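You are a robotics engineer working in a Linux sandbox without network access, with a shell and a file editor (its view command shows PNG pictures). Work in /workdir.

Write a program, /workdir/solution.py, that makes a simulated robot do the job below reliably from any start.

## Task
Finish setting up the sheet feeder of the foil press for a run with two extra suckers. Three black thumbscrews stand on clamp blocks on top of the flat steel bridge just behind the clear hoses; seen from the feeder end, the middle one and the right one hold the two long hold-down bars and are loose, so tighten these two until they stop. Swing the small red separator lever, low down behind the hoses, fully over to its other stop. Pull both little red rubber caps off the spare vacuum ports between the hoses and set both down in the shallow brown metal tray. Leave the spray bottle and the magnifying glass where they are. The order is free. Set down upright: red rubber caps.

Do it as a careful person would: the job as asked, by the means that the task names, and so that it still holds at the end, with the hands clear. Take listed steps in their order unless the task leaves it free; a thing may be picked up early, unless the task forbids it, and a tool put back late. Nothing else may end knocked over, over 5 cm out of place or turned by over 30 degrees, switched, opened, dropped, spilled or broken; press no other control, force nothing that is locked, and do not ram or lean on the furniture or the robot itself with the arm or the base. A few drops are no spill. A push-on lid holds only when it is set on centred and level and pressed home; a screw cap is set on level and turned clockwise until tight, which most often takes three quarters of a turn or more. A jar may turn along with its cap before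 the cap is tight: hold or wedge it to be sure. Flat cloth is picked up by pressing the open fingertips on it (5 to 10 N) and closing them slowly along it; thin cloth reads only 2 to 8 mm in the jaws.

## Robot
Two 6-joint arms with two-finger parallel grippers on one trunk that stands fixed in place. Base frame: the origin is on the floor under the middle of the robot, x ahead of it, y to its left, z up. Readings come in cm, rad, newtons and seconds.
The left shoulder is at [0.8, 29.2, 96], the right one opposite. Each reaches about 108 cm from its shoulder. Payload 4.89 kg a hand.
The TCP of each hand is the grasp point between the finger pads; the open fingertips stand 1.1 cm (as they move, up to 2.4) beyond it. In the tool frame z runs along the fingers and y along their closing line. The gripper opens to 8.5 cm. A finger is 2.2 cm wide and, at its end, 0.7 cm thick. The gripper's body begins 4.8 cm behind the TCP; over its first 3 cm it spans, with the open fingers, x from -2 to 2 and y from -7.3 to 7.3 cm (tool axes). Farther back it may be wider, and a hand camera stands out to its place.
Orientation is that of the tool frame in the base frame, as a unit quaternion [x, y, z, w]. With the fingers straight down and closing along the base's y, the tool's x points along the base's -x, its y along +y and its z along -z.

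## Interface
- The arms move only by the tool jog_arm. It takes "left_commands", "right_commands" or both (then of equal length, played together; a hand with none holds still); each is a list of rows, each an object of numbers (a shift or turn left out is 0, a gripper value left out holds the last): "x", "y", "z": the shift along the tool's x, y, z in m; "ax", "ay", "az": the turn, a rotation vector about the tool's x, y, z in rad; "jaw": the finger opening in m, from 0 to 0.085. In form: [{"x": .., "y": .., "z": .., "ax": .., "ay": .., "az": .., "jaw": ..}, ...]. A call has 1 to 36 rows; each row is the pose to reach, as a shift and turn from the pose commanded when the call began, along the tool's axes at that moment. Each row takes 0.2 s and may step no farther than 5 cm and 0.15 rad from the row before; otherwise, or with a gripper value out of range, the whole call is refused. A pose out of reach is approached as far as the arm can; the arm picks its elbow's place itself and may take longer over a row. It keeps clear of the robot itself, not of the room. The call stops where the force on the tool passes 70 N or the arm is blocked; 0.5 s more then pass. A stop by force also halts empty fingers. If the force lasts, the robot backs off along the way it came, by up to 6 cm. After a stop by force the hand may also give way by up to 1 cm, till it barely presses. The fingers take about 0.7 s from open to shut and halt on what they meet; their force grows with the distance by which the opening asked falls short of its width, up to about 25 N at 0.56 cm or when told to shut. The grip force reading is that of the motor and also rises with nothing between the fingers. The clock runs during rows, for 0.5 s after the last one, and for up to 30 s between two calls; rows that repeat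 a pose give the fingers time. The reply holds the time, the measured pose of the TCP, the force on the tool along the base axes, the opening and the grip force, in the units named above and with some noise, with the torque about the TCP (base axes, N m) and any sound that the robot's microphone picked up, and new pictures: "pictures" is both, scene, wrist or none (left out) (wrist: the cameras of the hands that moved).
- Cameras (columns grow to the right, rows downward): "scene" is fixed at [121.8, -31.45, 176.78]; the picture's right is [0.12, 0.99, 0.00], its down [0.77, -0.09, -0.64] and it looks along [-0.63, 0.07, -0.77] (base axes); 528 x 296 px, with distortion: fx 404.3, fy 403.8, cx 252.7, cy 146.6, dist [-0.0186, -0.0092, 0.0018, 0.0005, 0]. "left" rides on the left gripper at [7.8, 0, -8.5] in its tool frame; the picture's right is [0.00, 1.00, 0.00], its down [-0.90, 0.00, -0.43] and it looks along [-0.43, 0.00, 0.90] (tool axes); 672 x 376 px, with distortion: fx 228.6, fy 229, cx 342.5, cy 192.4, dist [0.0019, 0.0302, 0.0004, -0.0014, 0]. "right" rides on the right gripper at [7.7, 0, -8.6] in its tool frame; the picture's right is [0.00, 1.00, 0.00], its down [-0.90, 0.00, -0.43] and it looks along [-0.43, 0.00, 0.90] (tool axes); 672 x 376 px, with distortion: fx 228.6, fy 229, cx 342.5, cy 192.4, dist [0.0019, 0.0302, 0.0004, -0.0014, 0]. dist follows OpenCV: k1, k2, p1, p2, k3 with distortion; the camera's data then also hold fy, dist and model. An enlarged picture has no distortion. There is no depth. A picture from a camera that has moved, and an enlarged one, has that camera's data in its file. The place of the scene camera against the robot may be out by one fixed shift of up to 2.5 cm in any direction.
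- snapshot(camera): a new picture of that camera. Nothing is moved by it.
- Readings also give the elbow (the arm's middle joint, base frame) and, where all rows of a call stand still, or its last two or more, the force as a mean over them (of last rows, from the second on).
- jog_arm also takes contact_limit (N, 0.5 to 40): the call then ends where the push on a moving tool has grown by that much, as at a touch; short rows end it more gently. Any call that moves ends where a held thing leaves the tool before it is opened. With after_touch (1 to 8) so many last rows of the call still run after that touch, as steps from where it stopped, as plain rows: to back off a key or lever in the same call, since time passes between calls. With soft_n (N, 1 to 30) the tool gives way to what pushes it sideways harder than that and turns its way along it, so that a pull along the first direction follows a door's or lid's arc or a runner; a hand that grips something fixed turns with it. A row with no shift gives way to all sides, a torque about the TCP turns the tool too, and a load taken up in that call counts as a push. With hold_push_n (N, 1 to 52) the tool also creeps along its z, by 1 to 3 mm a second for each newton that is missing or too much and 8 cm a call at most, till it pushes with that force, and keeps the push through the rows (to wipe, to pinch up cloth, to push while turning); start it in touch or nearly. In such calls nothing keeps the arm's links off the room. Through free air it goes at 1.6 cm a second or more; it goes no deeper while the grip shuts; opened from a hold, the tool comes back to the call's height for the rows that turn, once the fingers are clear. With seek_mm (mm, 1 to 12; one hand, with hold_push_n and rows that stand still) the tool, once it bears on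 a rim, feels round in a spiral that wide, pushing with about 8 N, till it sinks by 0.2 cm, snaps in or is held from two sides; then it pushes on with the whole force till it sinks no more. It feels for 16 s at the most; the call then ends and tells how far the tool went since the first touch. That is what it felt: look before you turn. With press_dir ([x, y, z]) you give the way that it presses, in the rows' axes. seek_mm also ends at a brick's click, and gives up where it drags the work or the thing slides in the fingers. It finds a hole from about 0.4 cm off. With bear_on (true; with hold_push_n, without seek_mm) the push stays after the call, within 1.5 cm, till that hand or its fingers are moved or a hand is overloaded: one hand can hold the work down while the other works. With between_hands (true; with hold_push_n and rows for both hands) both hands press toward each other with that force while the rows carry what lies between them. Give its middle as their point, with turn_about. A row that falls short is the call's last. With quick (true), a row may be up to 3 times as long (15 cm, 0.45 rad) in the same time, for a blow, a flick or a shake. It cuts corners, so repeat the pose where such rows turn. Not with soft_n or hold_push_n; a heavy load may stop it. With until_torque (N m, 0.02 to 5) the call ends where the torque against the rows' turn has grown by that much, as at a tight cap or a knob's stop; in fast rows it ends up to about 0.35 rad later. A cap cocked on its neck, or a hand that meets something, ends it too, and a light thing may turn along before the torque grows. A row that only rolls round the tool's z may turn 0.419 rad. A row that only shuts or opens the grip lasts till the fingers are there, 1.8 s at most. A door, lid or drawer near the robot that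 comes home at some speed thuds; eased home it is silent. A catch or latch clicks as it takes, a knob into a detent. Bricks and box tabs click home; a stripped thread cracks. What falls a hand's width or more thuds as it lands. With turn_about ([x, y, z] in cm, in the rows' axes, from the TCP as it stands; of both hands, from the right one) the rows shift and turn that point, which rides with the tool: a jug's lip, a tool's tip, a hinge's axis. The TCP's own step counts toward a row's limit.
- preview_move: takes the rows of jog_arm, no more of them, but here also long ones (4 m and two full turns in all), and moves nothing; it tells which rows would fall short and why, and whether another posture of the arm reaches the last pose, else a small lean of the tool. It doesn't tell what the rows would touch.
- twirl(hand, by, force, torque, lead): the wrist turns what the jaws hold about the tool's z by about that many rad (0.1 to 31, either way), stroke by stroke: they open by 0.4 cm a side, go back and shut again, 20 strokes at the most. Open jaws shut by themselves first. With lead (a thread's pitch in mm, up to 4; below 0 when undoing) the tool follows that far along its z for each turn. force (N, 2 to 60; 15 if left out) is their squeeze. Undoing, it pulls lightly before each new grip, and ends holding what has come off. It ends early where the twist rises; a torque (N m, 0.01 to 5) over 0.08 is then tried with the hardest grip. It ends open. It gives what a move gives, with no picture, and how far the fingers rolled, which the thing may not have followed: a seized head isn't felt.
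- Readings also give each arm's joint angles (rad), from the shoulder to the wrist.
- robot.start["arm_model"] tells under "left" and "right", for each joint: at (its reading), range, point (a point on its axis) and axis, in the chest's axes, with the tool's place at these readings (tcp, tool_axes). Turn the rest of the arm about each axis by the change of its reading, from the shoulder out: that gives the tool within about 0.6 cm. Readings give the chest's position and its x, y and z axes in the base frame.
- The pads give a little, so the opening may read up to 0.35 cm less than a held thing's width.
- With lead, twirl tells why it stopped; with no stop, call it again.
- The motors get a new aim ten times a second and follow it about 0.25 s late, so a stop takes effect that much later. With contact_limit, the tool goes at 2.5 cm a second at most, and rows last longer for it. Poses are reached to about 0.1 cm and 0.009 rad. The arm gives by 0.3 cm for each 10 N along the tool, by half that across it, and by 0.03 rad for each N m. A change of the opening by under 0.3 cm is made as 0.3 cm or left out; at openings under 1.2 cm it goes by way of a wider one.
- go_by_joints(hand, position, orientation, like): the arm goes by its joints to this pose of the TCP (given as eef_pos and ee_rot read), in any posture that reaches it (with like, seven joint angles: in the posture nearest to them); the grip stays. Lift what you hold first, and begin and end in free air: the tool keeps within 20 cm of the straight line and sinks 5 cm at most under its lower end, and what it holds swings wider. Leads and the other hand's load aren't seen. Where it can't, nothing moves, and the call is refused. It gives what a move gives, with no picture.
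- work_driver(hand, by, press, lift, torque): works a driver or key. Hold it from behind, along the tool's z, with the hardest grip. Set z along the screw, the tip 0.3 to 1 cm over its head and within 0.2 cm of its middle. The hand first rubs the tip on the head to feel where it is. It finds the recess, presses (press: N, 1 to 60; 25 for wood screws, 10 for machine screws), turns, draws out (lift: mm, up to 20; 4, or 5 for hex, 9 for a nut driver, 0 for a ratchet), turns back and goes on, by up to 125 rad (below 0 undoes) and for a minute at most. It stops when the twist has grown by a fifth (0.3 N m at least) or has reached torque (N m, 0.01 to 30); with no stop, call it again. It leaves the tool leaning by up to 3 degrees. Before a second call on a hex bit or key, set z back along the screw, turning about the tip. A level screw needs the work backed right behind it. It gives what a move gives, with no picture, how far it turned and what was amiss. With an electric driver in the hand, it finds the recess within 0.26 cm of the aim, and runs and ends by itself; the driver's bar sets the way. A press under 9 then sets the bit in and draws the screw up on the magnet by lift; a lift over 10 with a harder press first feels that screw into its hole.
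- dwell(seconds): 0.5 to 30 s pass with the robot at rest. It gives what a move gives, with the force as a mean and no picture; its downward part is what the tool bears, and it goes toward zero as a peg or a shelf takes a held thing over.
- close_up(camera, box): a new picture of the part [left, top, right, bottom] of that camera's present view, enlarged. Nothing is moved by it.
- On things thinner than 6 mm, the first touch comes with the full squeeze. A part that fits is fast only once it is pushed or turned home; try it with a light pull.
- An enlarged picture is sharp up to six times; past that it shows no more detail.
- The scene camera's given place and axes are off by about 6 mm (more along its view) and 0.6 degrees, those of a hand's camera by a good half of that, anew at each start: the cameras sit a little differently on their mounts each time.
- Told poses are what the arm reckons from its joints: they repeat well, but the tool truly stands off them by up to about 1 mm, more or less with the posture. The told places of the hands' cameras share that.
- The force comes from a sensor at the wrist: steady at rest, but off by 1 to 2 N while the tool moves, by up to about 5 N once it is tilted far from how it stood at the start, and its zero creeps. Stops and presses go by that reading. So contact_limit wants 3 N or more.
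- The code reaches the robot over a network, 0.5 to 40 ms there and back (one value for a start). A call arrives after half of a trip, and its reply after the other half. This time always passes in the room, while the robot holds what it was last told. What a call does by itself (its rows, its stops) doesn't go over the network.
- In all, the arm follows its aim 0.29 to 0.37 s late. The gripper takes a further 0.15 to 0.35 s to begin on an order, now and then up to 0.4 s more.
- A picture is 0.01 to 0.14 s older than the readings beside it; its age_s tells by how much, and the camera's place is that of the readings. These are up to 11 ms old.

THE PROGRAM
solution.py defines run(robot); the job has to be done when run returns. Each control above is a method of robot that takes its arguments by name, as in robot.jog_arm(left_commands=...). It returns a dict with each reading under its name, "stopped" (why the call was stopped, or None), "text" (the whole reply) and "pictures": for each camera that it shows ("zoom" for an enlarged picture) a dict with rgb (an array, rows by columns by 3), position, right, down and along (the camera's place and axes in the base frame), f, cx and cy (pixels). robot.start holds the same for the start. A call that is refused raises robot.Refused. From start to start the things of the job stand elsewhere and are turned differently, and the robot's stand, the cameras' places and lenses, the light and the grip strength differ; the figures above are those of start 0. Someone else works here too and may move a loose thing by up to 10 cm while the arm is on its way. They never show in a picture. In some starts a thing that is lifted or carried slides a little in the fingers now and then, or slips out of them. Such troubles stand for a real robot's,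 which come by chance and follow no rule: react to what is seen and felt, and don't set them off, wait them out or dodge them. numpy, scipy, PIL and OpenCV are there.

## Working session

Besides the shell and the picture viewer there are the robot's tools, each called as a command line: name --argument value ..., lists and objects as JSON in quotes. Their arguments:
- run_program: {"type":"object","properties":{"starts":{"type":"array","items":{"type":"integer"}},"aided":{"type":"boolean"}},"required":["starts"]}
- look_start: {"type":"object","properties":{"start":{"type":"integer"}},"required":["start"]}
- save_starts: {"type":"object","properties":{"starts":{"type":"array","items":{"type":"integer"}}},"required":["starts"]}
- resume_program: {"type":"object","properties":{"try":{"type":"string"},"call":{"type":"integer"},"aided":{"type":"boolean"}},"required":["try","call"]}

Start 0 reads:
time_s: 0.0
left_eef_pos: [46.03, 11.34, 121.89]
left_ee_rot: [0.0, 1.0, 0.0, 0.0]
left_force: [0.0, 0.0, 0.0]
left_torque: [0.0, 0.0, 0.0]
left_grip_width: 8.53
left_finger_force: 0.1
left_joint angles: [0.384, 0.003, 0.0, 1.372, 1.375, 1.571, 0.384]
left_elbow: [5.91, 41.29, 138.49]
right_eef_pos: [47.86, -29.18, 126.3]
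right_ee_rot: [0.001, 1.0, 0.0, 0.0]
right_force: [0.0, 0.0, 0.0]
right_torque: [0.0, 0.0, 0.0]
right_grip_width: 8.53
right_finger_force: 0.1
right_joint angles: [-0.014, -0.131, 0.0, 1.381, 1.25, 1.571, -0.012]
right_elbow: [0.48, -41.21, 138.11]
chest position: [0.0, -0.02, 96.0]
chest axes: [[1.0, -0.0002, 0.0], [0.0002, 1.0, 0.0], [0.0, 0.0, 1.0]]
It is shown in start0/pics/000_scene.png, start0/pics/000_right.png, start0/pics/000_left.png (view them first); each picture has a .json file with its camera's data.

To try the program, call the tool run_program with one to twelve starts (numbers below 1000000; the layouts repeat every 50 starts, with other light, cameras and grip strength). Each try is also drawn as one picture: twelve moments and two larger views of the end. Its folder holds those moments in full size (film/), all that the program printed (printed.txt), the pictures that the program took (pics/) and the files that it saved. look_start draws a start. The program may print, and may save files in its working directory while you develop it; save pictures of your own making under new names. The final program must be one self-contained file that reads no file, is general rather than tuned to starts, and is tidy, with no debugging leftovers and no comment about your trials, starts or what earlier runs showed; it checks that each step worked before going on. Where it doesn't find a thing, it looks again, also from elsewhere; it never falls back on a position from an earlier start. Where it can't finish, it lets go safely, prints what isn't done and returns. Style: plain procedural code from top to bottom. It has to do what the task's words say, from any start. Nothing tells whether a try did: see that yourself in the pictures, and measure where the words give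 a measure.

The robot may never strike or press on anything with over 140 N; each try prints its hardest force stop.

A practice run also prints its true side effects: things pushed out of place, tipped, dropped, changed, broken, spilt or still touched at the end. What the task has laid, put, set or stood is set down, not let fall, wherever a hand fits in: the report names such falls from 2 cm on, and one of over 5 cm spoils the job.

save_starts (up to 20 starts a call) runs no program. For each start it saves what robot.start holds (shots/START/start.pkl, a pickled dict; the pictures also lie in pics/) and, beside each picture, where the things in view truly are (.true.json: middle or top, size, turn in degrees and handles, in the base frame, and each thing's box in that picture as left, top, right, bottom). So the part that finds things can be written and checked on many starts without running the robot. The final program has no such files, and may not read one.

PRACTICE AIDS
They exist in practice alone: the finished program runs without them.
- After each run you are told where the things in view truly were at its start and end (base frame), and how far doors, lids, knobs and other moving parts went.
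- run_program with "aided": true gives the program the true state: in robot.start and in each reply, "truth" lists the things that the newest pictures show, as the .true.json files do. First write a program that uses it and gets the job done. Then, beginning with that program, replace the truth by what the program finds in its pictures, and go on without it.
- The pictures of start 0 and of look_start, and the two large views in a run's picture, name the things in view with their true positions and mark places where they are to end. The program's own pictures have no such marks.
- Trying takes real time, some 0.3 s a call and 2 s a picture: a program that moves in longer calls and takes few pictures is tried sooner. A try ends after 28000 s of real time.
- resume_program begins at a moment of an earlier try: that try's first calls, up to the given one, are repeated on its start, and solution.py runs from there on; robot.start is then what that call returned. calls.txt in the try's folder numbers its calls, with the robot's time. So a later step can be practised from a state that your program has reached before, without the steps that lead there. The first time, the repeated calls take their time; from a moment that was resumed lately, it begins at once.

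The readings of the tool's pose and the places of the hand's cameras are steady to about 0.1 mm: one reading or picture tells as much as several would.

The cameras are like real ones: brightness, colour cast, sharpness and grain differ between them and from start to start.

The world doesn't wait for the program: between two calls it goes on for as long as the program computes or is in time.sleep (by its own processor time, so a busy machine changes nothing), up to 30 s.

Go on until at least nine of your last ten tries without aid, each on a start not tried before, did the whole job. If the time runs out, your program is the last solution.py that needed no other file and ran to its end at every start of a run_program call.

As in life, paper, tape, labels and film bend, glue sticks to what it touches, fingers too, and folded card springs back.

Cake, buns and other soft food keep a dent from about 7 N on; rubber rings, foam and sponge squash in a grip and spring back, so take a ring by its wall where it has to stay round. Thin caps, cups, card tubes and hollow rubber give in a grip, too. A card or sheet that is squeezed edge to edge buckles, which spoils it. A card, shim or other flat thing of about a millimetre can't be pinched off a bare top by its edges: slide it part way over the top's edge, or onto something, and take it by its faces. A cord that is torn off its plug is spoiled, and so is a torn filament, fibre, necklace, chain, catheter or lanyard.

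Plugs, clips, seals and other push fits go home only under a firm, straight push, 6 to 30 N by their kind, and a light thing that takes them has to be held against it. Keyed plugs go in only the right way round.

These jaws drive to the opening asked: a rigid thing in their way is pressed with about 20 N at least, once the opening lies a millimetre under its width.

```bash
cd /workdir; ls -laR . | head -50; cat start0/pics/*.json; nproc; free -g
```

```text
.:
total 16
drwxr-xr-x  4 agent agent 4096 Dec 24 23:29 .
drwxr-xr-x 22 root  root  4096 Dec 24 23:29 ..
drwxr-xr-x  2 agent agent 4096 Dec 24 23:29 pics
drwxr-xr-x  3 agent agent 4096 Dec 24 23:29 start0

./pics:
total 8
drwxr-xr-x 2 agent agent 4096 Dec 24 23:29 .
drwxr-xr-x 4 agent agent 4096 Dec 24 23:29 ..

./start0:
total 12
drwxr-xr-x 3 agent agent 4096 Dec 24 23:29 .
drwxr-xr-x 4 agent agent 4096 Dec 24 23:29 ..
drwxr-xr-x 2 agent agent 4096 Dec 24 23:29 pics

./start0/pics:
total 908
drwxr-xr-x 2 agent agent   4096 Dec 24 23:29 .
drwxr-xr-x 3 agent agent   4096 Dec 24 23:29 ..
-rw-r--r-- 1 agent agent    267 Jan  1  1970 000_left.json
-rw-r--r-- 1 agent agent 314857 Jan  1  1970 000_left.png
-rw-r--r-- 1 agent agent    272 Jan  1  1970 000_right.json
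-rw-r--r-- 1 agent agent 376305 Jan  1  1970 000_right.png
-rw-r--r-- 1 agent agent    275 Jan  1  1970 000_scene.json
-rw-r--r-- 1 agent agent 214956 Jan  1  1970 000_scene.png
{"position": [38.1, 11.48, 130.45], "right": [0.002, 1.0, 0.0005], "down": [0.903, -0.002, 0.4297], "along": [0.4297, -0.0004, -0.903], "f": 228.6, "cx": 342.5, "cy": 192.4, "fy": 229.0, "dist": [0.0019, 0.0302, 0.0004, -0.0014, 0], "model": "radial", "age_s": 0.052}{"position": [40.2, -29.18, 134.92], "right": [0.0023, 1.0, 0.0002], "down": [0.9029, -0.0022, 0.4298], "along": [0.4298, -0.0008, -0.9029], "f": 228.6, "cx": 342.5, "cy": 192.4, "fy": 229.0, "dist": [0.0019, 0.0302, 0.0004, -0.0014, 0], "model": "radial", "age_s": 0.023}{"position": [121.8, -31.45, 176.78], "right": [0.1173, 0.9931, 0.0], "down": [0.7662, -0.0905, -0.6362], "along": [-0.6318, 0.0746, -0.7715], "f": 404.3, "cx": 252.7, "cy": 146.6, "fy": 403.8, "dist": [-0.0186, -0.0092, 0.0018, 0.0005, 0], "model": "radial", "age_s": 0.061}2
               total        used        free      shared  buff/cache   available
Mem:               3           0           3           0           0           3
Swap:              0           0           0
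```

View /workdir/start0/pics/000_scene.png

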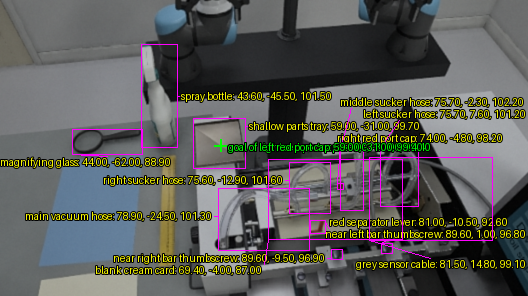

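View /workdir/start0/pics/000_right.png

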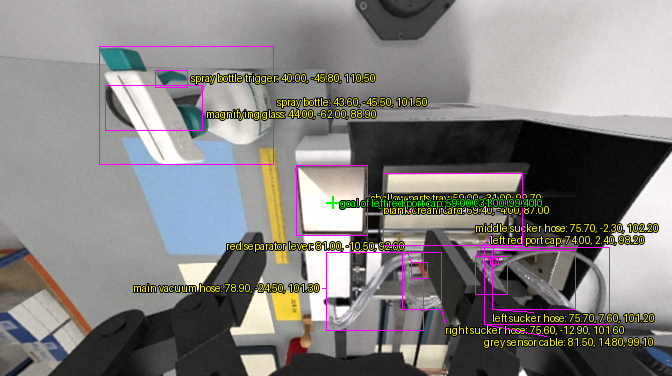

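View /workdir/start0/pics/000_left.png

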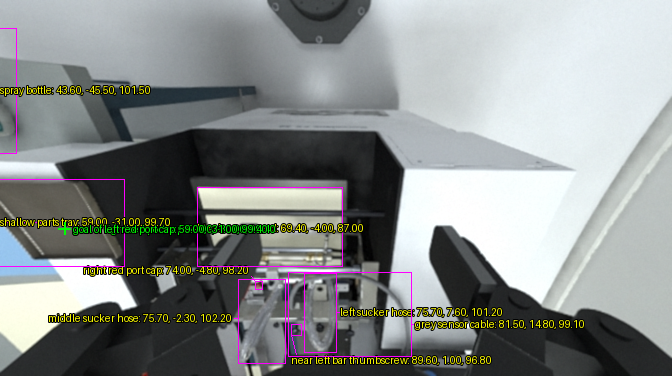

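save_starts --starts '[0,1,2,3,4,5,6,7,8,9,10,11,12,13,14,15,16,17,18,19]'

```text
shots/0: start.pkl, pics/000_scene.true.json, pics/000_right.true.json, pics/000_left.true.json
shots/1: start.pkl, pics/000_scene.true.json, pics/000_right.true.json, pics/000_left.true.json
shots/2: start.pkl, pics/000_scene.true.json, pics/000_right.true.json, pics/000_left.true.json
shots/3: start.pkl, pics/000_scene.true.json, pics/000_right.true.json, pics/000_left.true.json
shots/4: start.pkl, pics/000_scene.true.json, pics/000_right.true.json, pics/000_left.true.json
shots/5: start.pkl, pics/000_scene.true.json, pics/000_right.true.json, pics/000_left.true.json
shots/6: start.pkl, pics/000_scene.true.json, pics/000_right.true.json, pics/000_left.true.json
shots/7: start.pkl, pics/000_scene.true.json, pics/000_right.true.json, pics/000_left.true.json
shots/8: start.pkl, pics/000_scene.true.json, pics/000_right.true.json, pics/000_left.true.json
shots/9: start.pkl, pics/000_scene.true.json, pics/000_right.true.json, pics/000_left.true.json
shots/10: start.pkl, pics/000_scene.true.json, pics/000_right.true.json, pics/000_left.true.json
shots/11: start.pkl, pics/000_scene.true.json, pics/000_right.true.json, pics/000_left.true.json
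shots/12: start.pkl, pics/000_scene.true.json, pics/000_right.true.json, pics/000_left.true.json
shots/13: start.pkl, pics/000_scene.true.json, pics/000_right.true.json, pics/000_left.true.json
shots/14: start.pkl, pics/000_scene.true.json, pics/000_right.true.json, pics/000_left.true.json
shots/15: start.pkl, pics/000_scene.true.json, pics/000_right.true.json, pics/000_left.true.json
shots/16: start.pkl, pics/000_scene.true.json, pics/000_right.true.json, pics/000_left.true.json
shots/17: start.pkl, pics/000_scene.true.json, pics/000_right.true.json, pics/000_left.true.json
shots/18: start.pkl, pics/000_scene.true.json, pics/000_right.true.json, pics/000_left.true.json
shots/19: start.pkl, pics/000_scene.true.json, pics/000_right.true.json, pics/000_left.true.json
```

look_start --start 1

```text
time_s: 0.0
left_eef_pos: [47.43, 52.96, 125.92]
left_ee_rot: [-0.001, 1.0, 0.0, 0.0]
left_force: [0.0, 0.0, 0.0]
left_torque: [0.0, 0.0, 0.0]
left_grip_width: 8.53
left_finger_force: 0.1
left_joint angles: [-0.576, -0.154, 0.0, 1.41, 1.255, 1.571, -0.576]
left_elbow: [0.89, 37.9, 138.0]
right_eef_pos: [38.01, 7.68, 115.76]
right_ee_rot: [0.0, 1.0, 0.001, 0.0]
right_force: [0.0, 0.0, 0.0]
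right_torque: [0.0, 0.0, 0.0]
right_grip_width: 8.53
right_finger_force: 0.0
right_joint angles: [0.77, 0.199, 0.0, 1.312, 1.513, 1.569, 0.77]
right_elbow: [11.61, -35.6, 137.69]
chest position: [-0.02, -0.01, 96.0]
chest axes: [[1.0, 0.0, 0.0], [0.0, 1.0, 0.0], [0.0, 0.0, 1.0]]
pictures: runs/002_start1/pics/000_scene.png, runs/002_start1/pics/000_right.png, runs/002_start1/pics/000_left.png
```

```bash
cd /workdir; ls -R shots/0 runs; cat shots/0/pics/000_scene.true.json; echo; python3 -c "
import pickle
s=pickle.load(open('shots/0/start.pkl','rb'))
for k,v in s.items():
    if k!='pictures': print(k, v)
print({k:{a:(b if a!='rgb' else b.shape) for a,b in v.items()} for k,v in s['pictures'].items()})
"; python3 -V; pip list 2>/dev/null
```

```text
runs:
002_start1

runs/002_start1:
pics

runs/002_start1/pics:
000_left.json
000_left.png
000_right.json
000_right.png
000_scene.json
000_scene.png

shots/0:
pics
start.pkl

shots/0/pics:
000_left.json
000_left.png
000_left.true.json
000_right.json
000_right.png
000_right.true.json
000_scene.json
000_scene.png
000_scene.true.json
{"time_s": 0.0, "things": [{"name": "near left bar thumbscrew", "centre": [89.6, 1.0, 96.8], "handles": [[89.6, 1.0, 97.1]], "moves": "turns", "axis": [0.0, 0.0, 1.0], "pivot": [89.6, 1.0, 97.3], "now": 60.0, "shut_open": [0.0, 120.0], "box": [381, 243, 392, 253]}, {"name": "red separator lever", "centre": [81.0, -10.5, 92.6], "handles": [[81.0, -10.2, 95.0]], "moves": "turns", "axis": [0.0, 1.0, 0.0], "pivot": [81.0, -10.2, 91.1], "now": 0.0, "shut_open": [0.0, 40.0], "box": [310, 220, 325, 233]}, {"name": "near right bar thumbscrew", "centre": [89.6, -9.5, 96.9], "handles": [[89.6, -9.5, 97.2]], "moves": "turns", "axis": [0.0, 0.0, 1.0], "pivot": [89.6, -9.5, 97.4], "now": 60.0, "shut_open": [0.0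, 120.0], "box": [331, 249, 342, 259]}, {"name": "right red port cap", "centre": [74.0, -4.8, 98.2], "size": [1.0, 1.1, 1.4], "yaw": -91.0, "tilt": 21, "foot_top_z": [97.4, 99.1], "box": [337, 183, 343, 189]}, {"name": "shallow parts tray", "top": [59.0, -31.0, 99.4], "size": [10.0, 11.6], "yaw": -90.0}, {"name": "left red port cap", "centre": [74.0, 2.4, 98.2], "size": [1.0, 1.1, 1.4], "yaw": -91.0, "tilt": 21, "foot_top_z": [97.4, 99.1]}, {"name": "spray bottle", "centre": [43.6, -45.5, 101.5], "size": [11.1, 5.8, 27.0], "yaw": 5.0, "tilt": 0, "foot_top_z": [88.0, 115.0], "box": [141, 44, 177, 147]}, {"name": "magnifying glass", "centre": [44.0, -62.0, 88.9], "size": [19.0, 8.3, 1.8], "yaw": -85.0, "tilt": 0, "foot_top_z": [88.0, 89.8], "handles": [[43.6, -57.3, 88.9]], "box": [72, 129, 142, 154]}, {"name": "spray bottle trigger", "centre": [40.0, -45.8, 110.5], "handles": [[39.3, -45.9, 110.0]], "moves": "turns", "axis": [0.08, -1.0, 0.0], "pivot": [40.4, -45.8, 112.8], "now": -0.0, "shut_open": [0.0, 20.0]}, {"name": "shallow parts tray", "centre": [59.0, -31.0, 99.7], "size": [11.6, 13.2, 1.2], "yaw": -90.0, "tilt": 1, "foot_top_z": [99.0, 100.4], "box": [193, 118, 245, 168]}, {"name": "left sucker hose", "centre": [75.7, 7.6, 101.2], "corners": [[78.1, 9.1, 96.7], [77.9, 9.5, 101.4], [72.8, 6.2, 106.3], [73.4, 5.4, 101.6]], "top_z": 108.8, "box": [380, 148, 418, 206]}, {"name": "middle sucker hose", "centre": [75.7, -2.3, 102.2], "corners": [[78.1, -2.4, 99.4], [73.9, -0.5, 98.4], [72.8, -2.3, 107.5], [76.3, -4.1, 92.5]], "top_z": 110.0, "box": [340, 149, 363, 210]}, {"name": "main vacuum hose", "centre": [78.9, -24.5, 101.3], "corners": [[84.9, -32.1, 97.7], [74.9, -11.9, 96.0], [74.9, -11.9, 96.0], [84.9, -32.1, 97.7]], "top_z": 106.7, "box": [218, 188, 309, 250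]}, {"name": "right sucker hose", "centre": [75.6, -12.9, 101.6], "corners": [[77.7, -16.5, 101.9], [74.5, -8.0, 97.0], [73.3, -8.5, 103.0], [77.0, -16.7, 104.9]], "top_z": 107.5, "box": [289, 162, 330, 213]}, {"name": "grey sensor cable", "centre": [81.5, 14.8, 99.1], "corners": [[101.2, 26.4, 97.3], [82.4, 24.3, 100.1], [69.8, 6.2, 100.6], [84.8, 0.3, 93.3]], "top_z": 100.8, "box": [369, 157, 492, 240]}, {"name": "blank cream card", "centre": [69.4, -4.0, 87.0], "corners": [[79.9, -18.8, 87.0], [79.9, 10.9, 87.0], [58.9, 10.9, 87.0], [58.9, -18.8, 87.0]], "top_z": 87.0, "own_corners": [[58.9, 10.9, 87.0], [58.9, -18.8, 87.0], [79.9, -18.8, 87.0], [79.9, 10.9, 87.0]], "lies_open": 1.0, "box": [268, 159, 402, 239]}]}
stopped None
text time_s: 0.0
left_eef_pos: [46.03, 11.34, 121.89]
left_ee_rot: [0.0, 1.0, 0.0, 0.0]
left_force: [0.0, 0.0, 0.0]
left_torque: [0.0, 0.0, 0.0]
left_grip_width: 8.53
left_finger_force: 0.1
left_joint angles: [0.384, 0.003, 0.0, 1.372, 1.375, 1.571, 0.384]
left_elbow: [5.91, 41.29, 138.49]
right_eef_pos: [47.86, -29.18, 126.3]
right_ee_rot: [0.001, 1.0, 0.0, 0.0]
right_force: [0.0, 0.0, 0.0]
right_torque: [0.0, 0.0, 0.0]
right_grip_width: 8.53
right_finger_force: 0.1
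right_joint angles: [-0.014, -0.131, 0.0, 1.381, 1.25, 1.571, -0.012]
right_elbow: [0.48, -41.21, 138.11]
chest position: [0.0, -0.02, 96.0]
chest axes: [[1.0, -0.0002, 0.0], [0.0002, 1.0, 0.0], [0.0, 0.0, 1.0]]
time_s 0.0
left_eef_pos [46.03, 11.34, 121.89]
left_ee_rot [0.0, 1.0, 0.0, 0.0]
left_force [0.0, 0.0, 0.0]
left_torque [0.0, 0.0, 0.0]
left_grip_width 8.53
left_finger_force 0.1
left_joint angles [0.384, 0.003, 0.0, 1.372, 1.375, 1.571, 0.384]
left_elbow [5.91, 41.29, 138.49]
right_eef_pos [47.86, -29.18, 126.3]
right_ee_rot [0.001, 1.0, 0.0, 0.0]
right_force [0.0, 0.0, 0.0]
right_torque [0.0, 0.0, 0.0]
right_grip_width 8.53
right_finger_force 0.1
right_joint angles [-0.014, -0.131, 0.0, 1.381, 1.25, 1.571, -0.012]
right_elbow [0.48, -41.21, 138.11]
chest position [0.0, -0.02, 96.0]
chest axes [[1.0, -0.0002, 0.0], [0.0002, 1.0, 0.0], [0.0, 0.0, 1.0]]
arm_model {'left': {'at': [0.3845, 0.00367, 0.0, 1.372, 1.37549, 1.57097, 0.38432], 'range': [[-2.96706, 2.96706], [-1.65806, 1.95477], [0.0, 0.0], [0.03491, 2.86234], [-1.15192, 4.76475], [-2.96706, 2.96706], [-3.05433, 3.05433]], 'point': [[6.0, 42.0, 0.0], [0.82, 29.21, 0.0], [0.82, 29.21, 0.0], [5.88, 41.29, 42.5], [41.53, 26.87, 50.1], [36.77, 15.09, 50.1], [46.04, 11.35, 40.1]], 'axis': [[0.0, 0.0, -1.0], [0.3751, 0.927, 0.0], [0.0, 0.0, 0.0], [0.3751, 0.927, 0.0], [-0.3751, -0.927, 0.0], [0.927, -0.3751, -0.0002], [0.0002, -0.0002, 1.0]], 'slides': [False, False, False, False, False, False, False], 'tcp': [46.04, 11.35, 25.89], 'tool_axes': [[-1.0, 0.0002, 0.0002], [0.0002, 1.0, 0.0002], [-0.0002, 0.0002, -1.0]]}, 'right': {'at': [-0.01326, -0.13003, 0.0, 1.38038, 1.25035, 1.5708, -0.01257], 'range': [[-2.96706, 2.96706], [-1.65806, 1.95477], [0.0, 0.0], [0.03491, 2.86234], [-1.15192, 4.76475], [-2.96706, 2.96706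], [-3.05433, 3.05433]], 'point': [[6.0, -42.0, 0.0], [6.18, -28.2, 0.0], [6.18, -28.2, 0.0], [0.5, -41.23, 42.14], [37.7, -41.72, 54.49], [37.87, -29.02, 54.49], [47.87, -29.16, 44.49]], 'axis': [[0.0, 0.0, 1.0], [0.0133, 0.9999, 0.0], [0.0, 0.0, 0.0], [0.0133, 0.9999, 0.0], [-0.0133, -0.9999, 0.0], [-0.9999, 0.0133, 0.0], [0.0, 0.0, -1.0]], 'slides': [False, False, False, False, False, False, False], 'tcp': [47.87, -29.16, 30.28], 'tool_axes': [[-1.0, 0.0008, 0.0], [0.0008, 1.0, 0.0], [0.0, 0.0, -1.0]]}}
{'scene': {'position': array([121.8 , -31.45, 176.78]), 'right': array([0.1173, 0.9931, 0.    ]), 'down': array([ 0.7662, -0.0905, -0.6362]), 'along': array([-0.6318,  0.0746, -0.7715]), 'f': 404.3, 'cx': 252.7, 'cy': 146.6, 'fy': 403.8, 'dist': array([-0.0186, -0.0092,  0.0018,  0.0005,  0.    ]), 'model': 'radial', 'age_s': 0.061, 'rgb': (296, 528, 3)}, 'right': {'position': array([ 40.2 , -29.18, 134.92]), 'right': array([2.3e-03, 1.0e+00, 2.0e-04]), 'down': array([ 0.9029, -0.0022,  0.4298]), 'along': array([ 4.298e-01, -8.000e-04, -9.029e-01]), 'f': 228.6, 'cx': 342.5, 'cy': 192.4, 'fy': 229.0, 'dist': array([ 0.0019,  0.0302,  0.0004, -0.0014,  0.    ]), 'model': 'radial', 'age_s': 0.023, 'rgb': (376, 672, 3)}, 'left': {'position': array([ 38.1 ,  11.48, 130.45]), 'right': array([2.e-03, 1.e+00, 5.e-04]), 'down': array([ 0.903 , -0.002 ,  0.4297]), 'along': array([ 4.297e-01, -4.000e-04, -9.030e-01]), 'f': 228.6, 'cx': 342.5, 'cy': 192.4, 'fy': 229.0, 'dist': array([ 0.0019,  0.0302,  0.0004, -0.0014,  0.    ]), 'model': 'radial', 'age_s': 0.052, 'rgb': (376, 672, 3)}}
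Python 3.13.15
```

View /workdir/runs/002_start1/pics/000_scene.png

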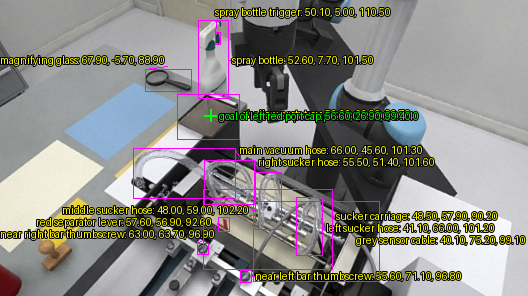

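save_starts --starts '[20,21,22,23,24,25,26,27,28,29,30,31,32,33,34,35,36,37,38,39]'

```text
shots/20: start.pkl, pics/000_scene.true.json, pics/000_right.true.json, pics/000_left.true.json
shots/21: start.pkl, pics/000_scene.true.json, pics/000_right.true.json, pics/000_left.true.json
shots/22: start.pkl, pics/000_scene.true.json, pics/000_right.true.json, pics/000_left.true.json
shots/23: start.pkl, pics/000_scene.true.json, pics/000_right.true.json, pics/000_left.true.json
shots/24: start.pkl, pics/000_scene.true.json, pics/000_right.true.json, pics/000_left.true.json
shots/25: start.pkl, pics/000_scene.true.json, pics/000_right.true.json, pics/000_left.true.json
shots/26: start.pkl, pics/000_scene.true.json, pics/000_right.true.json, pics/000_left.true.json
shots/27: start.pkl, pics/000_scene.true.json, pics/000_right.true.json, pics/000_left.true.json
shots/28: start.pkl, pics/000_scene.true.json, pics/000_right.true.json, pics/000_left.true.json
shots/29: start.pkl, pics/000_scene.true.json, pics/000_right.true.json, pics/000_left.true.json
shots/30: start.pkl, pics/000_scene.true.json, pics/000_right.true.json, pics/000_left.true.json
shots/31: start.pkl, pics/000_scene.true.json, pics/000_right.true.json, pics/000_left.true.json
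shots/32: start.pkl, pics/000_scene.true.json, pics/000_right.true.json, pics/000_left.true.json
shots/33: start.pkl, pics/000_scene.true.json, pics/000_right.true.json, pics/000_left.true.json
shots/34: start.pkl, pics/000_scene.true.json, pics/000_right.true.json, pics/000_left.true.json
shots/35: start.pkl, pics/000_scene.true.json, pics/000_right.true.json, pics/000_left.true.json
shots/36: start.pkl, pics/000_scene.true.json, pics/000_right.true.json, pics/000_left.true.json
shots/37: start.pkl, pics/000_scene.true.json, pics/000_right.true.json, pics/000_left.true.json
shots/38: start.pkl, pics/000_scene.true.json, pics/000_right.true.json, pics/000_left.true.json
shots/39: start.pkl, pics/000_scene.true.json, pics/000_right.true.json, pics/000_left.true.json
```

```bash
cd /workdir; mkdir -p dev; cat > dev/tab.py <<'E'
import json,pickle,numpy as np,glob,os
def things(s):
    T={}
    for c in ['scene','left','right']:
        for t in json.load(open(f'/workdir/shots/{s}/pics/000_{c}.true.json'))['things']:
            n=t['name']+('_top' if 'top' in t else '')
            T.setdefault(n,t)
    return T
if __name__=='__main__':
  for s in sorted(int(x) for x in os.listdir('/workdir/shots')):
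    T=things(s); st=pickle.load(open(f'/workdir/shots/{s}/start.pkl','rb'))
    print('==',s,st['left_eef_pos'],st['right_eef_pos'],st['pictures']['scene']['position'],st['chest position'])
    for n,t in sorted(T.items()):
        if 'thumb' in n or 'lever' in n: print('  ',n,t['pivot'],t['axis'],t['now'],t['shut_open'],t['handles'])
        elif 'cap' in n: print('  ',n,t['centre'],t['yaw'],t['tilt'],t['size'])
        elif n=='shallow parts tray' or n in('spray bottle','magnifying glass'): print('  ',n,t['centre'],t['yaw'],t['size'])
E
python3 dev/tab.py | head -220
```

```text
== 0 [46.03, 11.34, 121.89] [47.86, -29.18, 126.3] [121.8  -31.45 176.78] [0.0, -0.02, 96.0]
   left red port cap [74.0, 2.4, 98.2] -91.0 21 [1.0, 1.1, 1.4]
   magnifying glass [44.0, -62.0, 88.9] -85.0 [19.0, 8.3, 1.8]
   near left bar thumbscrew [89.6, 1.0, 97.3] [0.0, 0.0, 1.0] 60.0 [0.0, 120.0] [[89.6, 1.0, 97.1]]
   near right bar thumbscrew [89.6, -9.5, 97.4] [0.0, 0.0, 1.0] 60.0 [0.0, 120.0] [[89.6, -9.5, 97.2]]
   red separator lever [81.0, -10.2, 91.1] [0.0, 1.0, 0.0] 0.0 [0.0, 40.0] [[81.0, -10.2, 95.0]]
   right red port cap [74.0, -4.8, 98.2] -91.0 21 [1.0, 1.1, 1.4]
   shallow parts tray [59.0, -31.0, 99.7] -90.0 [11.6, 13.2, 1.2]
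   spray bottle [43.6, -45.5, 101.5] 5.0 [11.1, 5.8, 27.0]
== 1 [47.43, 52.96, 125.92] [38.01, 7.68, 115.76] [ 59.87  96.02 165.24] [-0.02, -0.01, 96.0]
   left red port cap [43.6, 61.1, 98.2] -46.0 21 [1.0, 1.1, 1.4]
   magnifying glass [67.9, -5.7, 88.9] -40.0 [19.0, 8.3, 1.8]
   near left bar thumbscrew [55.6, 71.1, 97.3] [0.0, 0.0, 1.0] 60.0 [0.0, 120.0] [[55.6, 71.1, 97.1]]
   near right bar thumbscrew [63.0, 63.7, 97.4] [0.0, 0.0, 1.0] 60.0 [0.0, 120.0] [[63.0, 63.7, 97.2]]
   red separator lever [57.4, 57.1, 91.1] [-0.71, 0.71, 0.0] 0.0 [0.0, 40.0] [[57.4, 57.1, 95.0]]
   right red port cap [48.6, 56.1, 98.2] -46.0 21 [1.0, 1.1, 1.4]
   shallow parts tray [56.6, 26.9, 99.7] -45.0 [11.6, 13.2, 1.2]
   spray bottle [52.6, 7.7, 101.5] 48.0 [11.1, 5.8, 27.0]
== 2 [32.83, 45.42, 123.5] [38.84, 0.12, 121.2] [126.28  63.   155.93] [0.01, -0.01, 95.99]
   left red port cap [43.6, 61.1, 98.2] -46.0 21 [1.0, 1.1, 1.4]
   magnifying glass [67.9, -5.7, 88.9] -40.0 [19.0, 8.3, 1.8]
   near left bar thumbscrew [55.6, 71.1, 97.3] [0.0, 0.0, 1.0] 60.0 [0.0, 120.0] [[55.6, 71.1, 97.1]]
   near right bar thumbscrew [63.0, 63.7, 97.4] [0.0, 0.0, 1.0] 60.0 [0.0, 120.0] [[63.0, 63.7, 97.2]]
   red separator lever [57.4, 57.1, 91.1] [-0.71, 0.71, 0.0] 0.0 [0.0, 40.0] [[57.4, 57.1, 95.0]]
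   right red port cap [48.6, 56.1, 98.2] -46.0 21 [1.0, 1.1, 1.4]
   shallow parts tray [56.6, 26.9, 99.7] -45.0 [11.6, 13.2, 1.2]
   spray bottle [58.3, 9.6, 101.5] 123.0 [11.1, 5.8, 27.0]
== 3 [13.65, 78.35, 125.31] [38.18, 6.94, 121.33] [125.21  65.6  164.24] [0.0, 0.01, 95.99]
   left red port cap [43.6, 61.1, 98.2] -46.0 21 [1.0, 1.1, 1.4]
   magnifying glass [64.8, -4.9, 88.9] 149.0 [19.0, 8.3, 1.8]
   near left bar thumbscrew [55.6, 71.1, 97.3] [0.0, 0.0, 1.0] 60.0 [0.0, 120.0] [[55.6, 71.1, 97.1]]
   near right bar thumbscrew [63.0, 63.7, 97.4] [0.0, 0.0, 1.0] 60.0 [0.0, 120.0] [[63.0, 63.7, 97.2]]
   red separator lever [57.4, 57.1, 91.1] [-0.71, 0.71, 0.0] 0.0 [0.0, 40.0] [[57.4, 57.1, 95.0]]
   right red port cap [48.6, 56.1, 98.2] -46.0 21 [1.0, 1.1, 1.4]
   shallow parts tray [56.6, 26.9, 99.7] -45.0 [11.6, 13.2, 1.2]
   spare clamp thumbscrew [47.0, 79.8, 97.5] [0.0, 0.0, 1.0] 0.0 [0.0, 120.0] [[47.0, 79.8, 97.3]]
   spray bottle [51.1, 10.2, 101.5] 156.0 [11.1, 5.8, 27.0]
== 4 [35.8, 53.81, 120.45] [47.35, 2.93, 115.76] [103.81  66.97 178.15] [0.01, 0.01, 95.98]
   magnifying glass [67.9, -0.3, 88.9] -40.0 [19.0, 8.3, 1.8]
   near left bar thumbscrew [59.1, 74.7, 97.3] [0.0, 0.0, 1.0] 60.0 [0.0, 120.0] [[59.1, 74.7, 97.1]]
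   near right bar thumbscrew [66.6, 67.2, 97.4] [0.0, 0.0, 1.0] 60.0 [0.0, 120.0] [[66.6, 67.2, 97.2]]
   red separator lever [61.0, 60.7, 91.1] [-0.71, 0.71, 0.0] 0.0 [0.0, 40.0] [[61.0, 60.7, 95.0]]
   right red port cap [52.2, 59.6, 98.2] -46.0 21 [1.0, 1.1, 1.4]
   shallow parts tray [60.1, 30.4, 99.7] -45.0 [11.6, 13.2, 1.2]
   spray bottle [52.0, 12.5, 101.5] 135.0 [11.1, 5.8, 27.0]
== 5 [15.73, 79.78, 120.64] [38.88, 1.04, 118.93] [ 61.14  27.53 206.72] [-0.0, 0.01, 95.99]
   magnifying glass [71.4, -2.1, 88.9] -40.0 [19.0, 8.3, 1.8]
   near left bar thumbscrew [59.1, 74.7, 97.3] [0.0, 0.0, 1.0] 60.0 [0.0, 120.0] [[59.1, 74.7, 97.1]]
   near right bar thumbscrew [66.6, 67.2, 97.4] [0.0, 0.0, 1.0] 60.0 [0.0, 120.0] [[66.6, 67.2, 97.2]]
   red separator lever [61.0, 60.7, 91.1] [-0.71, 0.71, 0.0] 0.0 [0.0, 40.0] [[61.0, 60.7, 95.0]]
   right red port cap [52.2, 59.6, 98.2] -46.0 21 [1.0, 1.1, 1.4]
   shallow parts tray [60.1, 30.4, 99.7] -45.0 [11.6, 13.2, 1.2]
   spare clamp thumbscrew [50.5, 83.3, 97.5] [0.0, 0.0, 1.0] 0.0 [0.0, 120.0] [[50.5, 83.3, 97.3]]
   spray bottle [51.4, 13.9, 101.5] -56.0 [11.1, 5.8, 27.0]
== 6 [41.21, 48.65, 119.77] [38.79, 1.13, 122.8] [ 82.04 108.79 138.2 ] [0.0, -0.0, 96.0]
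   left red port cap [50.7, 61.1, 98.2] -46.0 21 [1.0, 1.1, 1.4]
   magnifying glass [75.0, -5.6, 88.9] -40.0 [19.0, 8.3, 1.8]
   near left bar thumbscrew [62.6, 71.1, 97.3] [0.0, 0.0, 1.0] 60.0 [0.0, 120.0] [[62.6, 71.1, 97.1]]
   near right bar thumbscrew [70.1, 63.7, 97.4] [0.0, 0.0, 1.0] 60.0 [0.0, 120.0] [[70.1, 63.7, 97.2]]
   red separator lever [64.5, 57.1, 91.1] [-0.71, 0.71, 0.0] 0.0 [0.0, 40.0] [[64.5, 57.1, 95.0]]
   right red port cap [55.7, 56.1, 98.2] -46.0 21 [1.0, 1.1, 1.4]
   spray bottle [61.6, 6.6, 101.5] 15.0 [11.1, 5.8, 27.0]
== 7 [32.68, 49.88, 128.56] [38.76, 1.08, 126.71] [117.16  86.52 141.08] [0.01, 0.01, 96.0]
   left red port cap [43.6, 61.1, 98.2] -46.0 21 [1.0, 1.1, 1.4]
   magnifying glass [67.9, -5.6, 88.9] -40.0 [19.0, 8.3, 1.8]
   near left bar thumbscrew [55.6, 71.1, 97.3] [0.0, 0.0, 1.0] 60.0 [0.0, 120.0] [[55.6, 71.1, 97.1]]
   near right bar thumbscrew [63.0, 63.7, 97.4] [0.0, 0.0, 1.0] 60.0 [0.0, 120.0] [[63.0, 63.7, 97.2]]
   red separator lever [57.4, 57.1, 91.1] [-0.71, 0.71, 0.0] 0.0 [0.0, 40.0] [[57.4, 57.1, 95.0]]
   right red port cap [48.6, 56.1, 98.2] -46.0 21 [1.0, 1.1, 1.4]
   shallow parts tray [56.6, 26.9, 99.7] -45.0 [11.6, 13.2, 1.2]
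   spray bottle [50.5, 10.5, 101.5] 30.0 [11.1, 5.8, 27.0]
== 8 [36.92, 11.96, 126.61] [41.38, -23.17, 126.0] [125.96  15.8  161.46] [-0.0, -0.0, 96.01]
   magnifying glass [44.0, -57.0, 88.9] -85.0 [19.0, 8.3, 1.8]
   near left bar thumbscrew [89.6, 6.0, 97.3] [0.0, 0.0, 1.0] 60.0 [0.0, 120.0] [[89.6, 6.0, 97.1]]
   near right bar thumbscrew [89.6, -4.5, 97.4] [0.0, 0.0, 1.0] 60.0 [0.0, 120.0] [[89.6, -4.5, 97.2]]
   red separator lever [81.0, -5.2, 91.1] [0.0, 1.0, 0.0] 0.0 [0.0, 40.0] [[81.0, -5.2, 95.0]]
   right red port cap [74.0, 0.2, 98.2] -91.0 21 [1.0, 1.1, 1.4]
   shallow parts tray [59.0, -26.0, 99.7] -90.0 [11.6, 13.2, 1.2]
   spray bottle [44.8, -36.1, 101.5] 126.0 [11.1, 5.8, 27.0]
== 9 [37.31, 10.6, 127.31] [50.19, -24.99, 121.45] [ 67.55  59.38 133.73] [0.0, -0.01, 96.0]
   left red port cap [74.0, 7.4, 98.2] -91.0 21 [1.0, 1.1, 1.4]
   magnifying glass [43.9, -64.2, 88.9] -87.0 [19.0, 8.3, 1.8]
   near left bar thumbscrew [89.6, 6.0, 97.3] [0.0, 0.0, 1.0] 60.0 [0.0, 120.0] [[89.6, 6.0, 97.1]]
   near right bar thumbscrew [89.6, -4.5, 97.4] [0.0, 0.0, 1.0] 60.0 [0.0, 120.0] [[89.6, -4.5, 97.2]]
   shallow parts tray [59.0, -26.0, 99.7] -90.0 [11.6, 13.2, 1.2]
   spray bottle [42.3, -49.3, 101.5] 168.0 [11.1, 5.8, 27.0]
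== 10 [45.62, 13.17, 118.17] [51.95, -21.04, 118.97] [139.2    4.76 139.11] [0.01, -0.01, 96.0]
   left red port cap [74.0, 7.4, 98.2] -91.0 21 [1.0, 1.1, 1.4]
   magnifying glass [44.0, -57.0, 88.9] -85.0 [19.0, 8.3, 1.8]
   near left bar thumbscrew [89.6, 6.0, 97.3] [0.0, 0.0, 1.0] 60.0 [0.0, 120.0] [[89.6, 6.0, 97.1]]
   near right bar thumbscrew [89.6, -4.5, 97.4] [0.0, 0.0, 1.0] 60.0 [0.0, 120.0] [[89.6, -4.5, 97.2]]
   red separator lever [81.0, -5.2, 91.1] [0.0, 1.0, 0.0] 0.0 [0.0, 40.0] [[81.0, -5.2, 95.0]]
   right red port cap [74.0, 0.2, 98.2] -91.0 21 [1.0, 1.1, 1.4]
   shallow parts tray [59.0, -26.0, 99.7] -90.0 [11.6, 13.2, 1.2]
   spray bottle [42.4, -33.8, 101.5] -126.0 [11.1, 5.8, 27.0]
== 11 [17.54, 81.66, 120.88] [38.7, 2.68, 120.32] [  9.65  79.23 191.59] [-0.02, 0.0, 96.0]
   left red port cap [43.6, 61.1, 98.2] -46.0 21 [1.0, 1.1, 1.4]
   magnifying glass [72.3, -11.5, 88.9] -63.0 [19.0, 8.3, 1.8]
   near left bar thumbscrew [55.6, 71.1, 97.3] [0.0, 0.0, 1.0] 60.0 [0.0, 120.0] [[55.6, 71.1, 97.1]]
   near right bar thumbscrew [63.0, 63.7, 97.4] [0.0, 0.0, 1.0] 60.0 [0.0, 120.0] [[63.0, 63.7, 97.2]]
   red separator lever [57.4, 57.1, 91.1] [-0.71, 0.71, 0.0] 0.0 [0.0, 40.0] [[57.4, 57.1, 95.0]]
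   right red port cap [48.6, 56.1, 98.2] -46.0 21 [1.0, 1.1, 1.4]
   shallow parts tray [56.6, 26.9, 99.7] -45.0 [11.6, 13.2, 1.2]
   spare clamp thumbscrew [47.0, 79.8, 97.5] [0.0, 0.0, 1.0] 0.0 [0.0, 120.0] [[47.0, 79.8, 97.3]]
   spray bottle [57.3, 7.8, 101.5] 94.0 [11.1, 5.8, 27.0]
== 12 [36.26, 13.8, 127.18] [43.79, -18.18, 124.44] [ 80.37  63.15 122.97] [0.01, -0.0, 96.0]
   left red port cap [74.0, 7.4, 98.2] -91.0 21 [1.0, 1.1, 1.4]
   magnifying glass [42.3, -71.1, 88.9] 90.0 [19.0, 8.3, 1.8]
   near left bar thumbscrew [89.6, 6.0, 97.3] [0.0, 0.0, 1.0] 60.0 [0.0, 120.0] [[89.6, 6.0, 97.1]]
   near right bar thumbscrew [89.6, -4.5, 97.4] [0.0, 0.0, 1.0] 60.0 [0.0, 120.0] [[89.6, -4.5, 97.2]]
   red separator lever [81.0, -5.2, 91.1] [0.0, 1.0, 0.0] 0.0 [0.0, 40.0] [[81.0, -5.2, 95.0]]
   right red port cap [74.0, 0.3, 98.2] -91.0 21 [1.0, 1.1, 1.4]
   shallow parts tray [59.0, -26.0, 99.7] -90.0 [11.6, 13.2, 1.2]
   spray bottle [43.6, -36.1, 101.5] 176.0 [11.1, 5.8, 27.0]
== 13 [45.61, 12.85, 122.56] [43.47, -18.96, 123.49] [114.09  26.09 159.43] [-0.0, 0.02, 96.0]
   left red port cap [74.0, 7.4, 98.2] -91.0 21 [1.0, 1.1, 1.4]
   magnifying glass [42.8, -68.9, 88.9] -78.0 [19.0, 8.3, 1.8]
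   near left bar thumbscrew [89.6, 6.0, 97.3] [0.0, 0.0, 1.0] 60.0 [0.0, 120.0] [[89.6, 6.0, 97.1]]
   near right bar thumbscrew [89.6, -4.5, 97.4] [0.0, 0.0, 1.0] 60.0 [0.0, 120.0] [[89.6, -4.5, 97.2]]
   red separator lever [81.0, -5.2, 91.1] [0.0, 1.0, 0.0] 0.0 [0.0, 40.0] [[81.0, -5.2, 95.0]]
   right red port cap [74.0, 0.3, 98.2] -91.0 21 [1.0, 1.1, 1.4]
   shallow parts tray [59.0, -26.0, 99.7] -90.0 [11.6, 13.2, 1.2]
   spray bottle [42.8, -33.2, 101.5] 60.0 [11.1, 5.8, 27.0]
== 14 [42.95, 48.78, 127.83] [38.26, 6.67, 115.8] [129.96  81.07 142.4 ] [-0.0, -0.0, 96.0]
   left red port cap [43.6, 61.1, 98.2] -46.0 21 [1.0, 1.1, 1.4]
   magnifying glass [76.9, -15.5, 88.9] 131.0 [19.0, 8.3, 1.8]
   near left bar thumbscrew [55.6, 71.1, 97.3] [0.0, 0.0, 1.0] 60.0 [0.0, 120.0] [[55.6, 71.1, 97.1]]
   near right bar thumbscrew [63.0, 63.7, 97.4] [0.0, 0.0, 1.0] 60.0 [0.0, 120.0] [[63.0, 63.7, 97.2]]
   red separator lever [57.4, 57.1, 91.1] [-0.71, 0.71, 0.0] 0.0 [0.0, 40.0] [[57.4, 57.1, 95.0]]
   right red port cap [48.6, 56.1, 98.2] -46.0 21 [1.0, 1.1, 1.4]
   shallow parts tray [56.6, 26.9, 99.7] -45.0 [11.6, 13.2, 1.2]
   spray bottle [59.2, 5.5, 101.5] 143.0 [11.1, 5.8, 27.0]
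== 15 [17.55, 81.6, 119.62] [38.78, 0.19, 124.71] [ 10.98  36.46 201.4 ] [-0.02, -0.01, 96.0]
   left red port cap [43.6, 61.1, 98.2] -46.0 21 [1.0, 1.1, 1.4]
   magnifying glass [67.9, -5.6, 88.9] -40.0 [19.0, 8.3, 1.8]
   near left bar thumbscrew [55.6, 71.1, 97.3] [0.0, 0.0, 1.0] 60.0 [0.0, 120.0] [[55.6, 71.1, 97.1]]
   near right bar thumbscrew [63.0, 63.7, 97.4] [0.0, 0.0, 1.0] 60.0 [0.0, 120.0] [[63.0, 63.7, 97.2]]
   red separator lever [57.4, 57.1, 91.1] [-0.71, 0.71, 0.0] 0.0 [0.0, 40.0] [[57.4, 57.1, 95.0]]
   right red port cap [48.6, 56.1, 98.2] -46.0 21 [1.0, 1.1, 1.4]
   shallow parts tray [56.6, 26.9, 99.7] -45.0 [11.6, 13.2, 1.2]
   spare clamp thumbscrew [46.9, 79.8, 97.5] [0.0, 0.0, 1.0] 0.0 [0.0, 120.0] [[46.9, 79.8, 97.3]]
   spray bottle [56.1, 6.5, 101.5] 143.0 [11.1, 5.8, 27.0]
== 16 [37.92, 41.21, 126.29] [38.78, 1.06, 124.52] [ 98.83 101.28 137.23] [-0.03, -0.0, 96.01]
   left red port cap [43.6, 61.1, 98.2] -46.0 21 [1.0, 1.1, 1.4]
   magnifying glass [67.9, -5.6, 88.9] -40.0 [19.0, 8.3, 1.8]
   near left bar thumbscrew [55.6, 71.1, 97.3] [0.0, 0.0, 1.0] 60.0 [0.0, 120.0] [[55.6, 71.1, 97.1]]
   near right bar thumbscrew [63.0, 63.7, 97.4] [0.0, 0.0, 1.0] 60.0 [0.0, 120.0] [[63.0, 63.7, 97.2]]
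   red separator lever [57.4, 57.1, 91.1] [-0.71, 0.71, 0.0] 0.0 [0.0, 40.0] [[57.4, 57.1, 95.0]]
   right red port cap [48.6, 56.1, 98.2] -46.0 21 [1.0, 1.1, 1.4]
   shallow parts tray [56.6, 26.9, 99.7] -45.0 [11.6, 13.2, 1.2]
   spray bottle [53.0, 11.7, 101.5] -74.0 [11.1, 5.8, 27.0]
== 17 [45.63, 50.93, 122.89] [38.65, 4.06, 123.01] [ 87.99 104.73 139.27] [-0.01, -0.02, 96.0]
   left red port cap [43.6, 61.1, 98.2] -46.0 21 [1.0, 1.1, 1.4]
   magnifying glass [64.6, -2.1, 88.9] 142.0 [19.0, 8.3, 1.8]
   near left bar thumbscrew [55.6, 71.1, 97.3] [0.0, 0.0, 1.0] 60.0 [0.0, 120.0] [[55.6, 71.1, 97.1]]
   near right bar thumbscrew [63.0, 63.7, 97.4] [0.0, 0.0, 1.0] 60.0 [0.0, 120.0] [[63.0, 63.7, 97.2]]
   red separator lever [57.4, 57.1, 91.1] [-0.71, 0.71, 0.0] 0.0 [0.0, 40.0] [[57.4, 57.1, 95.0]]
   right red port cap [48.6, 56.1, 98.2] -46.0 21 [1.0, 1.1, 1.4]
   spray bottle [52.2, 9.9, 101.5] -144.0 [11.1, 5.8, 27.0]
== 18 [42.51, 50.15, 128.47] [47.01, 6.04, 117.87] [  2.83  85.22 143.46] [-0.01, 0.0, 96.0]
   magnifying glass [75.0, -5.3, 88.9] 131.0 [19.0, 8.3, 1.8]
   near left bar thumbscrew [59.1, 74.7, 97.3] [0.0, 0.0, 1.0] 60.0 [0.0, 120.0] [[59.1, 74.7, 97.1]]
   near right bar thumbscrew [66.5, 67.3, 97.4] [0.0, 0.0, 1.0] 60.0 [0.0, 120.0] [[66.5, 67.3, 97.2]]
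   red separator lever [60.9, 60.7, 91.1] [-0.71, 0.71, 0.0] 0.0 [0.0, 40.0] [[60.9, 60.7, 95.0]]
   right red port cap [52.2, 59.6, 98.2] -46.0 21 [1.0, 1.1, 1.4]
   shallow parts tray [60.1, 30.4, 99.7] -45.0 [11.6, 13.2, 1.2]
   spray bottle [55.9, 11.9, 101.5] 156.0 [11.1, 5.8, 27.0]
== 19 [50.79, 23.68, 119.47] [53.83, -27.36, 121.01] [117.54  31.49 163.5 ] [-0.0, -0.01, 95.99]
   left red port cap [74.0, 7.4, 98.2] -91.0 21 [1.0, 1.1, 1.4]
   magnifying glass [41.9, -57.6, 88.9] 91.0 [19.0, 8.3, 1.8]
   near left bar thumbscrew [89.6, 6.0, 97.3] [0.0, 0.0, 1.0] 60.0 [0.0, 120.0] [[89.6, 6.0, 97.1]]
   near right bar thumbscrew [89.6, -4.5, 97.4] [0.0, 0.0, 1.0] 60.0 [0.0, 120.0] [[89.6, -4.5, 97.2]]
   red separator lever [81.0, -5.2, 91.1] [0.0, 1.0, 0.0] 0.0 [0.0, 40.0] [[81.0, -5.2, 95.0]]
   right red port cap [74.0, 0.2, 98.2] -91.0 21 [1.0, 1.1, 1.4]
   shallow parts tray [59.0, -26.0, 99.7] -90.0 [11.6, 13.2, 1.2]
   spray bottle [44.3, -33.3, 101.5] -171.0 [11.1, 5.8, 27.0]
== 20 [52.09, 20.65, 120.58] [42.01, -21.97, 128.39] [139.01 -25.07 164.43] [-0.01, 0.02, 96.0]
   magnifying glass [43.7, -63.8, 88.9] 93.0 [19.0, 8.3, 1.8]
   near left bar thumbscrew [89.6, 6.0, 97.3] [0.0, 0.0, 1.0] 60.0 [0.0, 120.0] [[89.6, 6.0, 97.1]]
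   near right bar thumbscrew [89.6, -4.5, 97.4] [0.0, 0.0, 1.0] 60.0 [0.0, 120.0] [[89.6, -4.5, 97.2]]
   red separator lever [81.0, -5.2, 91.1] [0.0, 1.0, 0.0] 0.0 [0.0, 40.0] [[81.0, -5.2, 95.0]]
   right red port cap [74.0, 0.2, 98.2] -91.0 21 [1.0, 1.1, 1.4]
   shallow parts tray [59.0, -26.0, 99.7] -90.0 [11.6, 13.2, 1.2]
   spray bottle [41.4, -44.9, 101.5] -70.0 [11.1, 5.8, 27.0]
== 21 [34.67, 52.99, 124.99] [38.75, 1.35, 120.37] [120.83  94.54 148.6 ] [-0.01, -0.0, 95.99]
   magnifying glass [88.8, -17.4, 88.9] 15.0 [19.0, 8.3, 1.8]
   near left bar thumbscrew [59.1, 74.7, 97.3] [0.0, 0.0, 1.0] 60.0 [0.0, 120.0] [[59.1, 74.7, 97.1]]
   near right bar thumbscrew [66.6, 67.2, 97.4] [0.0, 0.0, 1.0] 60.0 [0.0, 120.0] [[66.6, 67.2, 97.2]]
   red separator lever [61.0, 60.7, 91.1] [-0.71, 0.71, 0.0] 0.0 [0.0, 40.0] [[61.0, 60.7, 95.0]]
   right red port cap [52.2, 59.6, 98.2] -46.0 21 [1.0, 1.1, 1.4]
   spray bottle [56.3, 13.0, 101.5] 76.0 [11.1, 5.8, 27.0]
== 22 [40.05, 48.12, 120.75] [38.68, 2.63, 120.67] [104.37  58.02 178.83] [0.0, -0.0, 96.0]
   left red port cap [43.6, 61.1, 98.2] -46.0 21 [1.0, 1.1, 1.4]
   magnifying glass [67.2, -3.0, 88.9] -41.0 [19.0, 8.3, 1.8]
   near left bar thumbscrew [55.6, 71.1, 97.3] [0.0, 0.0, 1.0] 60.0 [0.0, 120.0] [[55.6, 71.1, 97.1]]
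   near right bar thumbscrew [63.0, 63.7, 97.4] [0.0, 0.0, 1.0] 60.0 [0.0, 120.0] [[63.0, 63.7, 97.2]]
   red separator lever [57.4, 57.1, 91.1] [-0.71, 0.71, 0.0] 0.0 [0.0, 40.0] [[57.4, 57.1, 95.0]]
   right red port cap [48.6, 56.1, 98.2] -46.0 21 [1.0, 1.1, 1.4]
   shallow parts tray [56.6, 26.9, 99.7] -45.0 [11.6, 13.2, 1.2]
   spray bottle [55.3, 7.1, 101.5] -117.0 [11.1, 5.8, 27.0]
== 23 [44.84, 47.71, 124.66] [38.67, 2.26, 118.53] [118.98  65.75 167.07] [-0.0, 0.0, 96.0]
   left red port cap [43.6, 61.1, 98.2] -46.0 21 [1.0, 1.1, 1.4]
   magnifying glass [70.9, -9.9, 88.9] -62.0 [19.0, 8.3, 1.8]
   near left bar thumbscrew [55.6, 71.1, 97.3] [0.0, 0.0, 1.0] 60.0 [0.0, 120.0] [[55.6, 71.1, 97.1]]
   near right bar thumbscrew [63.0, 63.7, 97.4] [0.0, 0.0, 1.0] 60.0 [0.0, 120.0] [[63.0, 63.7, 97.2]]
   red separator lever [57.4, 57.1, 91.1] [-0.71, 0.71, 0.0] 0.0 [0.0, 40.0] [[57.4, 57.1, 95.0]]
   right red port cap [48.6, 56.1, 98.2] -46.0 21 [1.0, 1.1, 1.4]
   shallow parts tray [56.6, 26.9, 99.7] -45.0 [11.6, 13.2, 1.2]
   spray bottle [54.5, 6.8, 101.5] 26.0 [11.1, 5.8, 27.0]
== 24 [33.43, 45.03, 118.53] [38.3, 6.62, 115.72] [ 32.75  88.83 167.38] [-0.01, 0.02, 95.98]
   left red port cap [43.6, 61.1, 98.2] -46.0 21 [1.0, 1.1, 1.4]
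   magnifying glass [73.9, -11.2, 88.9] -50.0 [19.0, 8.3, 1.8]
   near left bar thumbscrew [55.6, 71.1, 97.3] [0.0, 0.0, 1.0] 60.0 [0.0, 120.0] [[55.6, 71.1, 97.1]]
   near right bar thumbscrew [63.0, 63.7, 97.4] [0.0, 0.0, 1.0] 60.0 [0.0, 120.0] [[63.0, 63.7, 97.2]]
   red separator lever [57.4, 57.1, 91.1] [-0.71, 0.71, 0.0] 0.0 [0.0, 40.0] [[57.4, 57.1, 95.0]]
   right red port cap [48.6, 56.1, 98.2] -46.0 21 [1.0, 1.1, 1.4]
   shallow parts tray [56.6, 26.9, 99.7] -45.0 [11.6, 13.2, 1.2]
   spray bottle [50.9, 10.6, 101.5] -74.0 [11.1, 5.8, 27.0]
== 25 [41.71, 56.12, 119.87] [38.77, 1.55, 123.39] [141.25  67.59 127.79] [-0.0, -0.01, 96.01]
   left red port cap [47.1, 64.6, 98.2] -46.0 21 [1.0, 1.1, 1.4]Exception ignored on flushing sys.stdout:
BrokenPipeError: [Errno 32] Broken pipe
```

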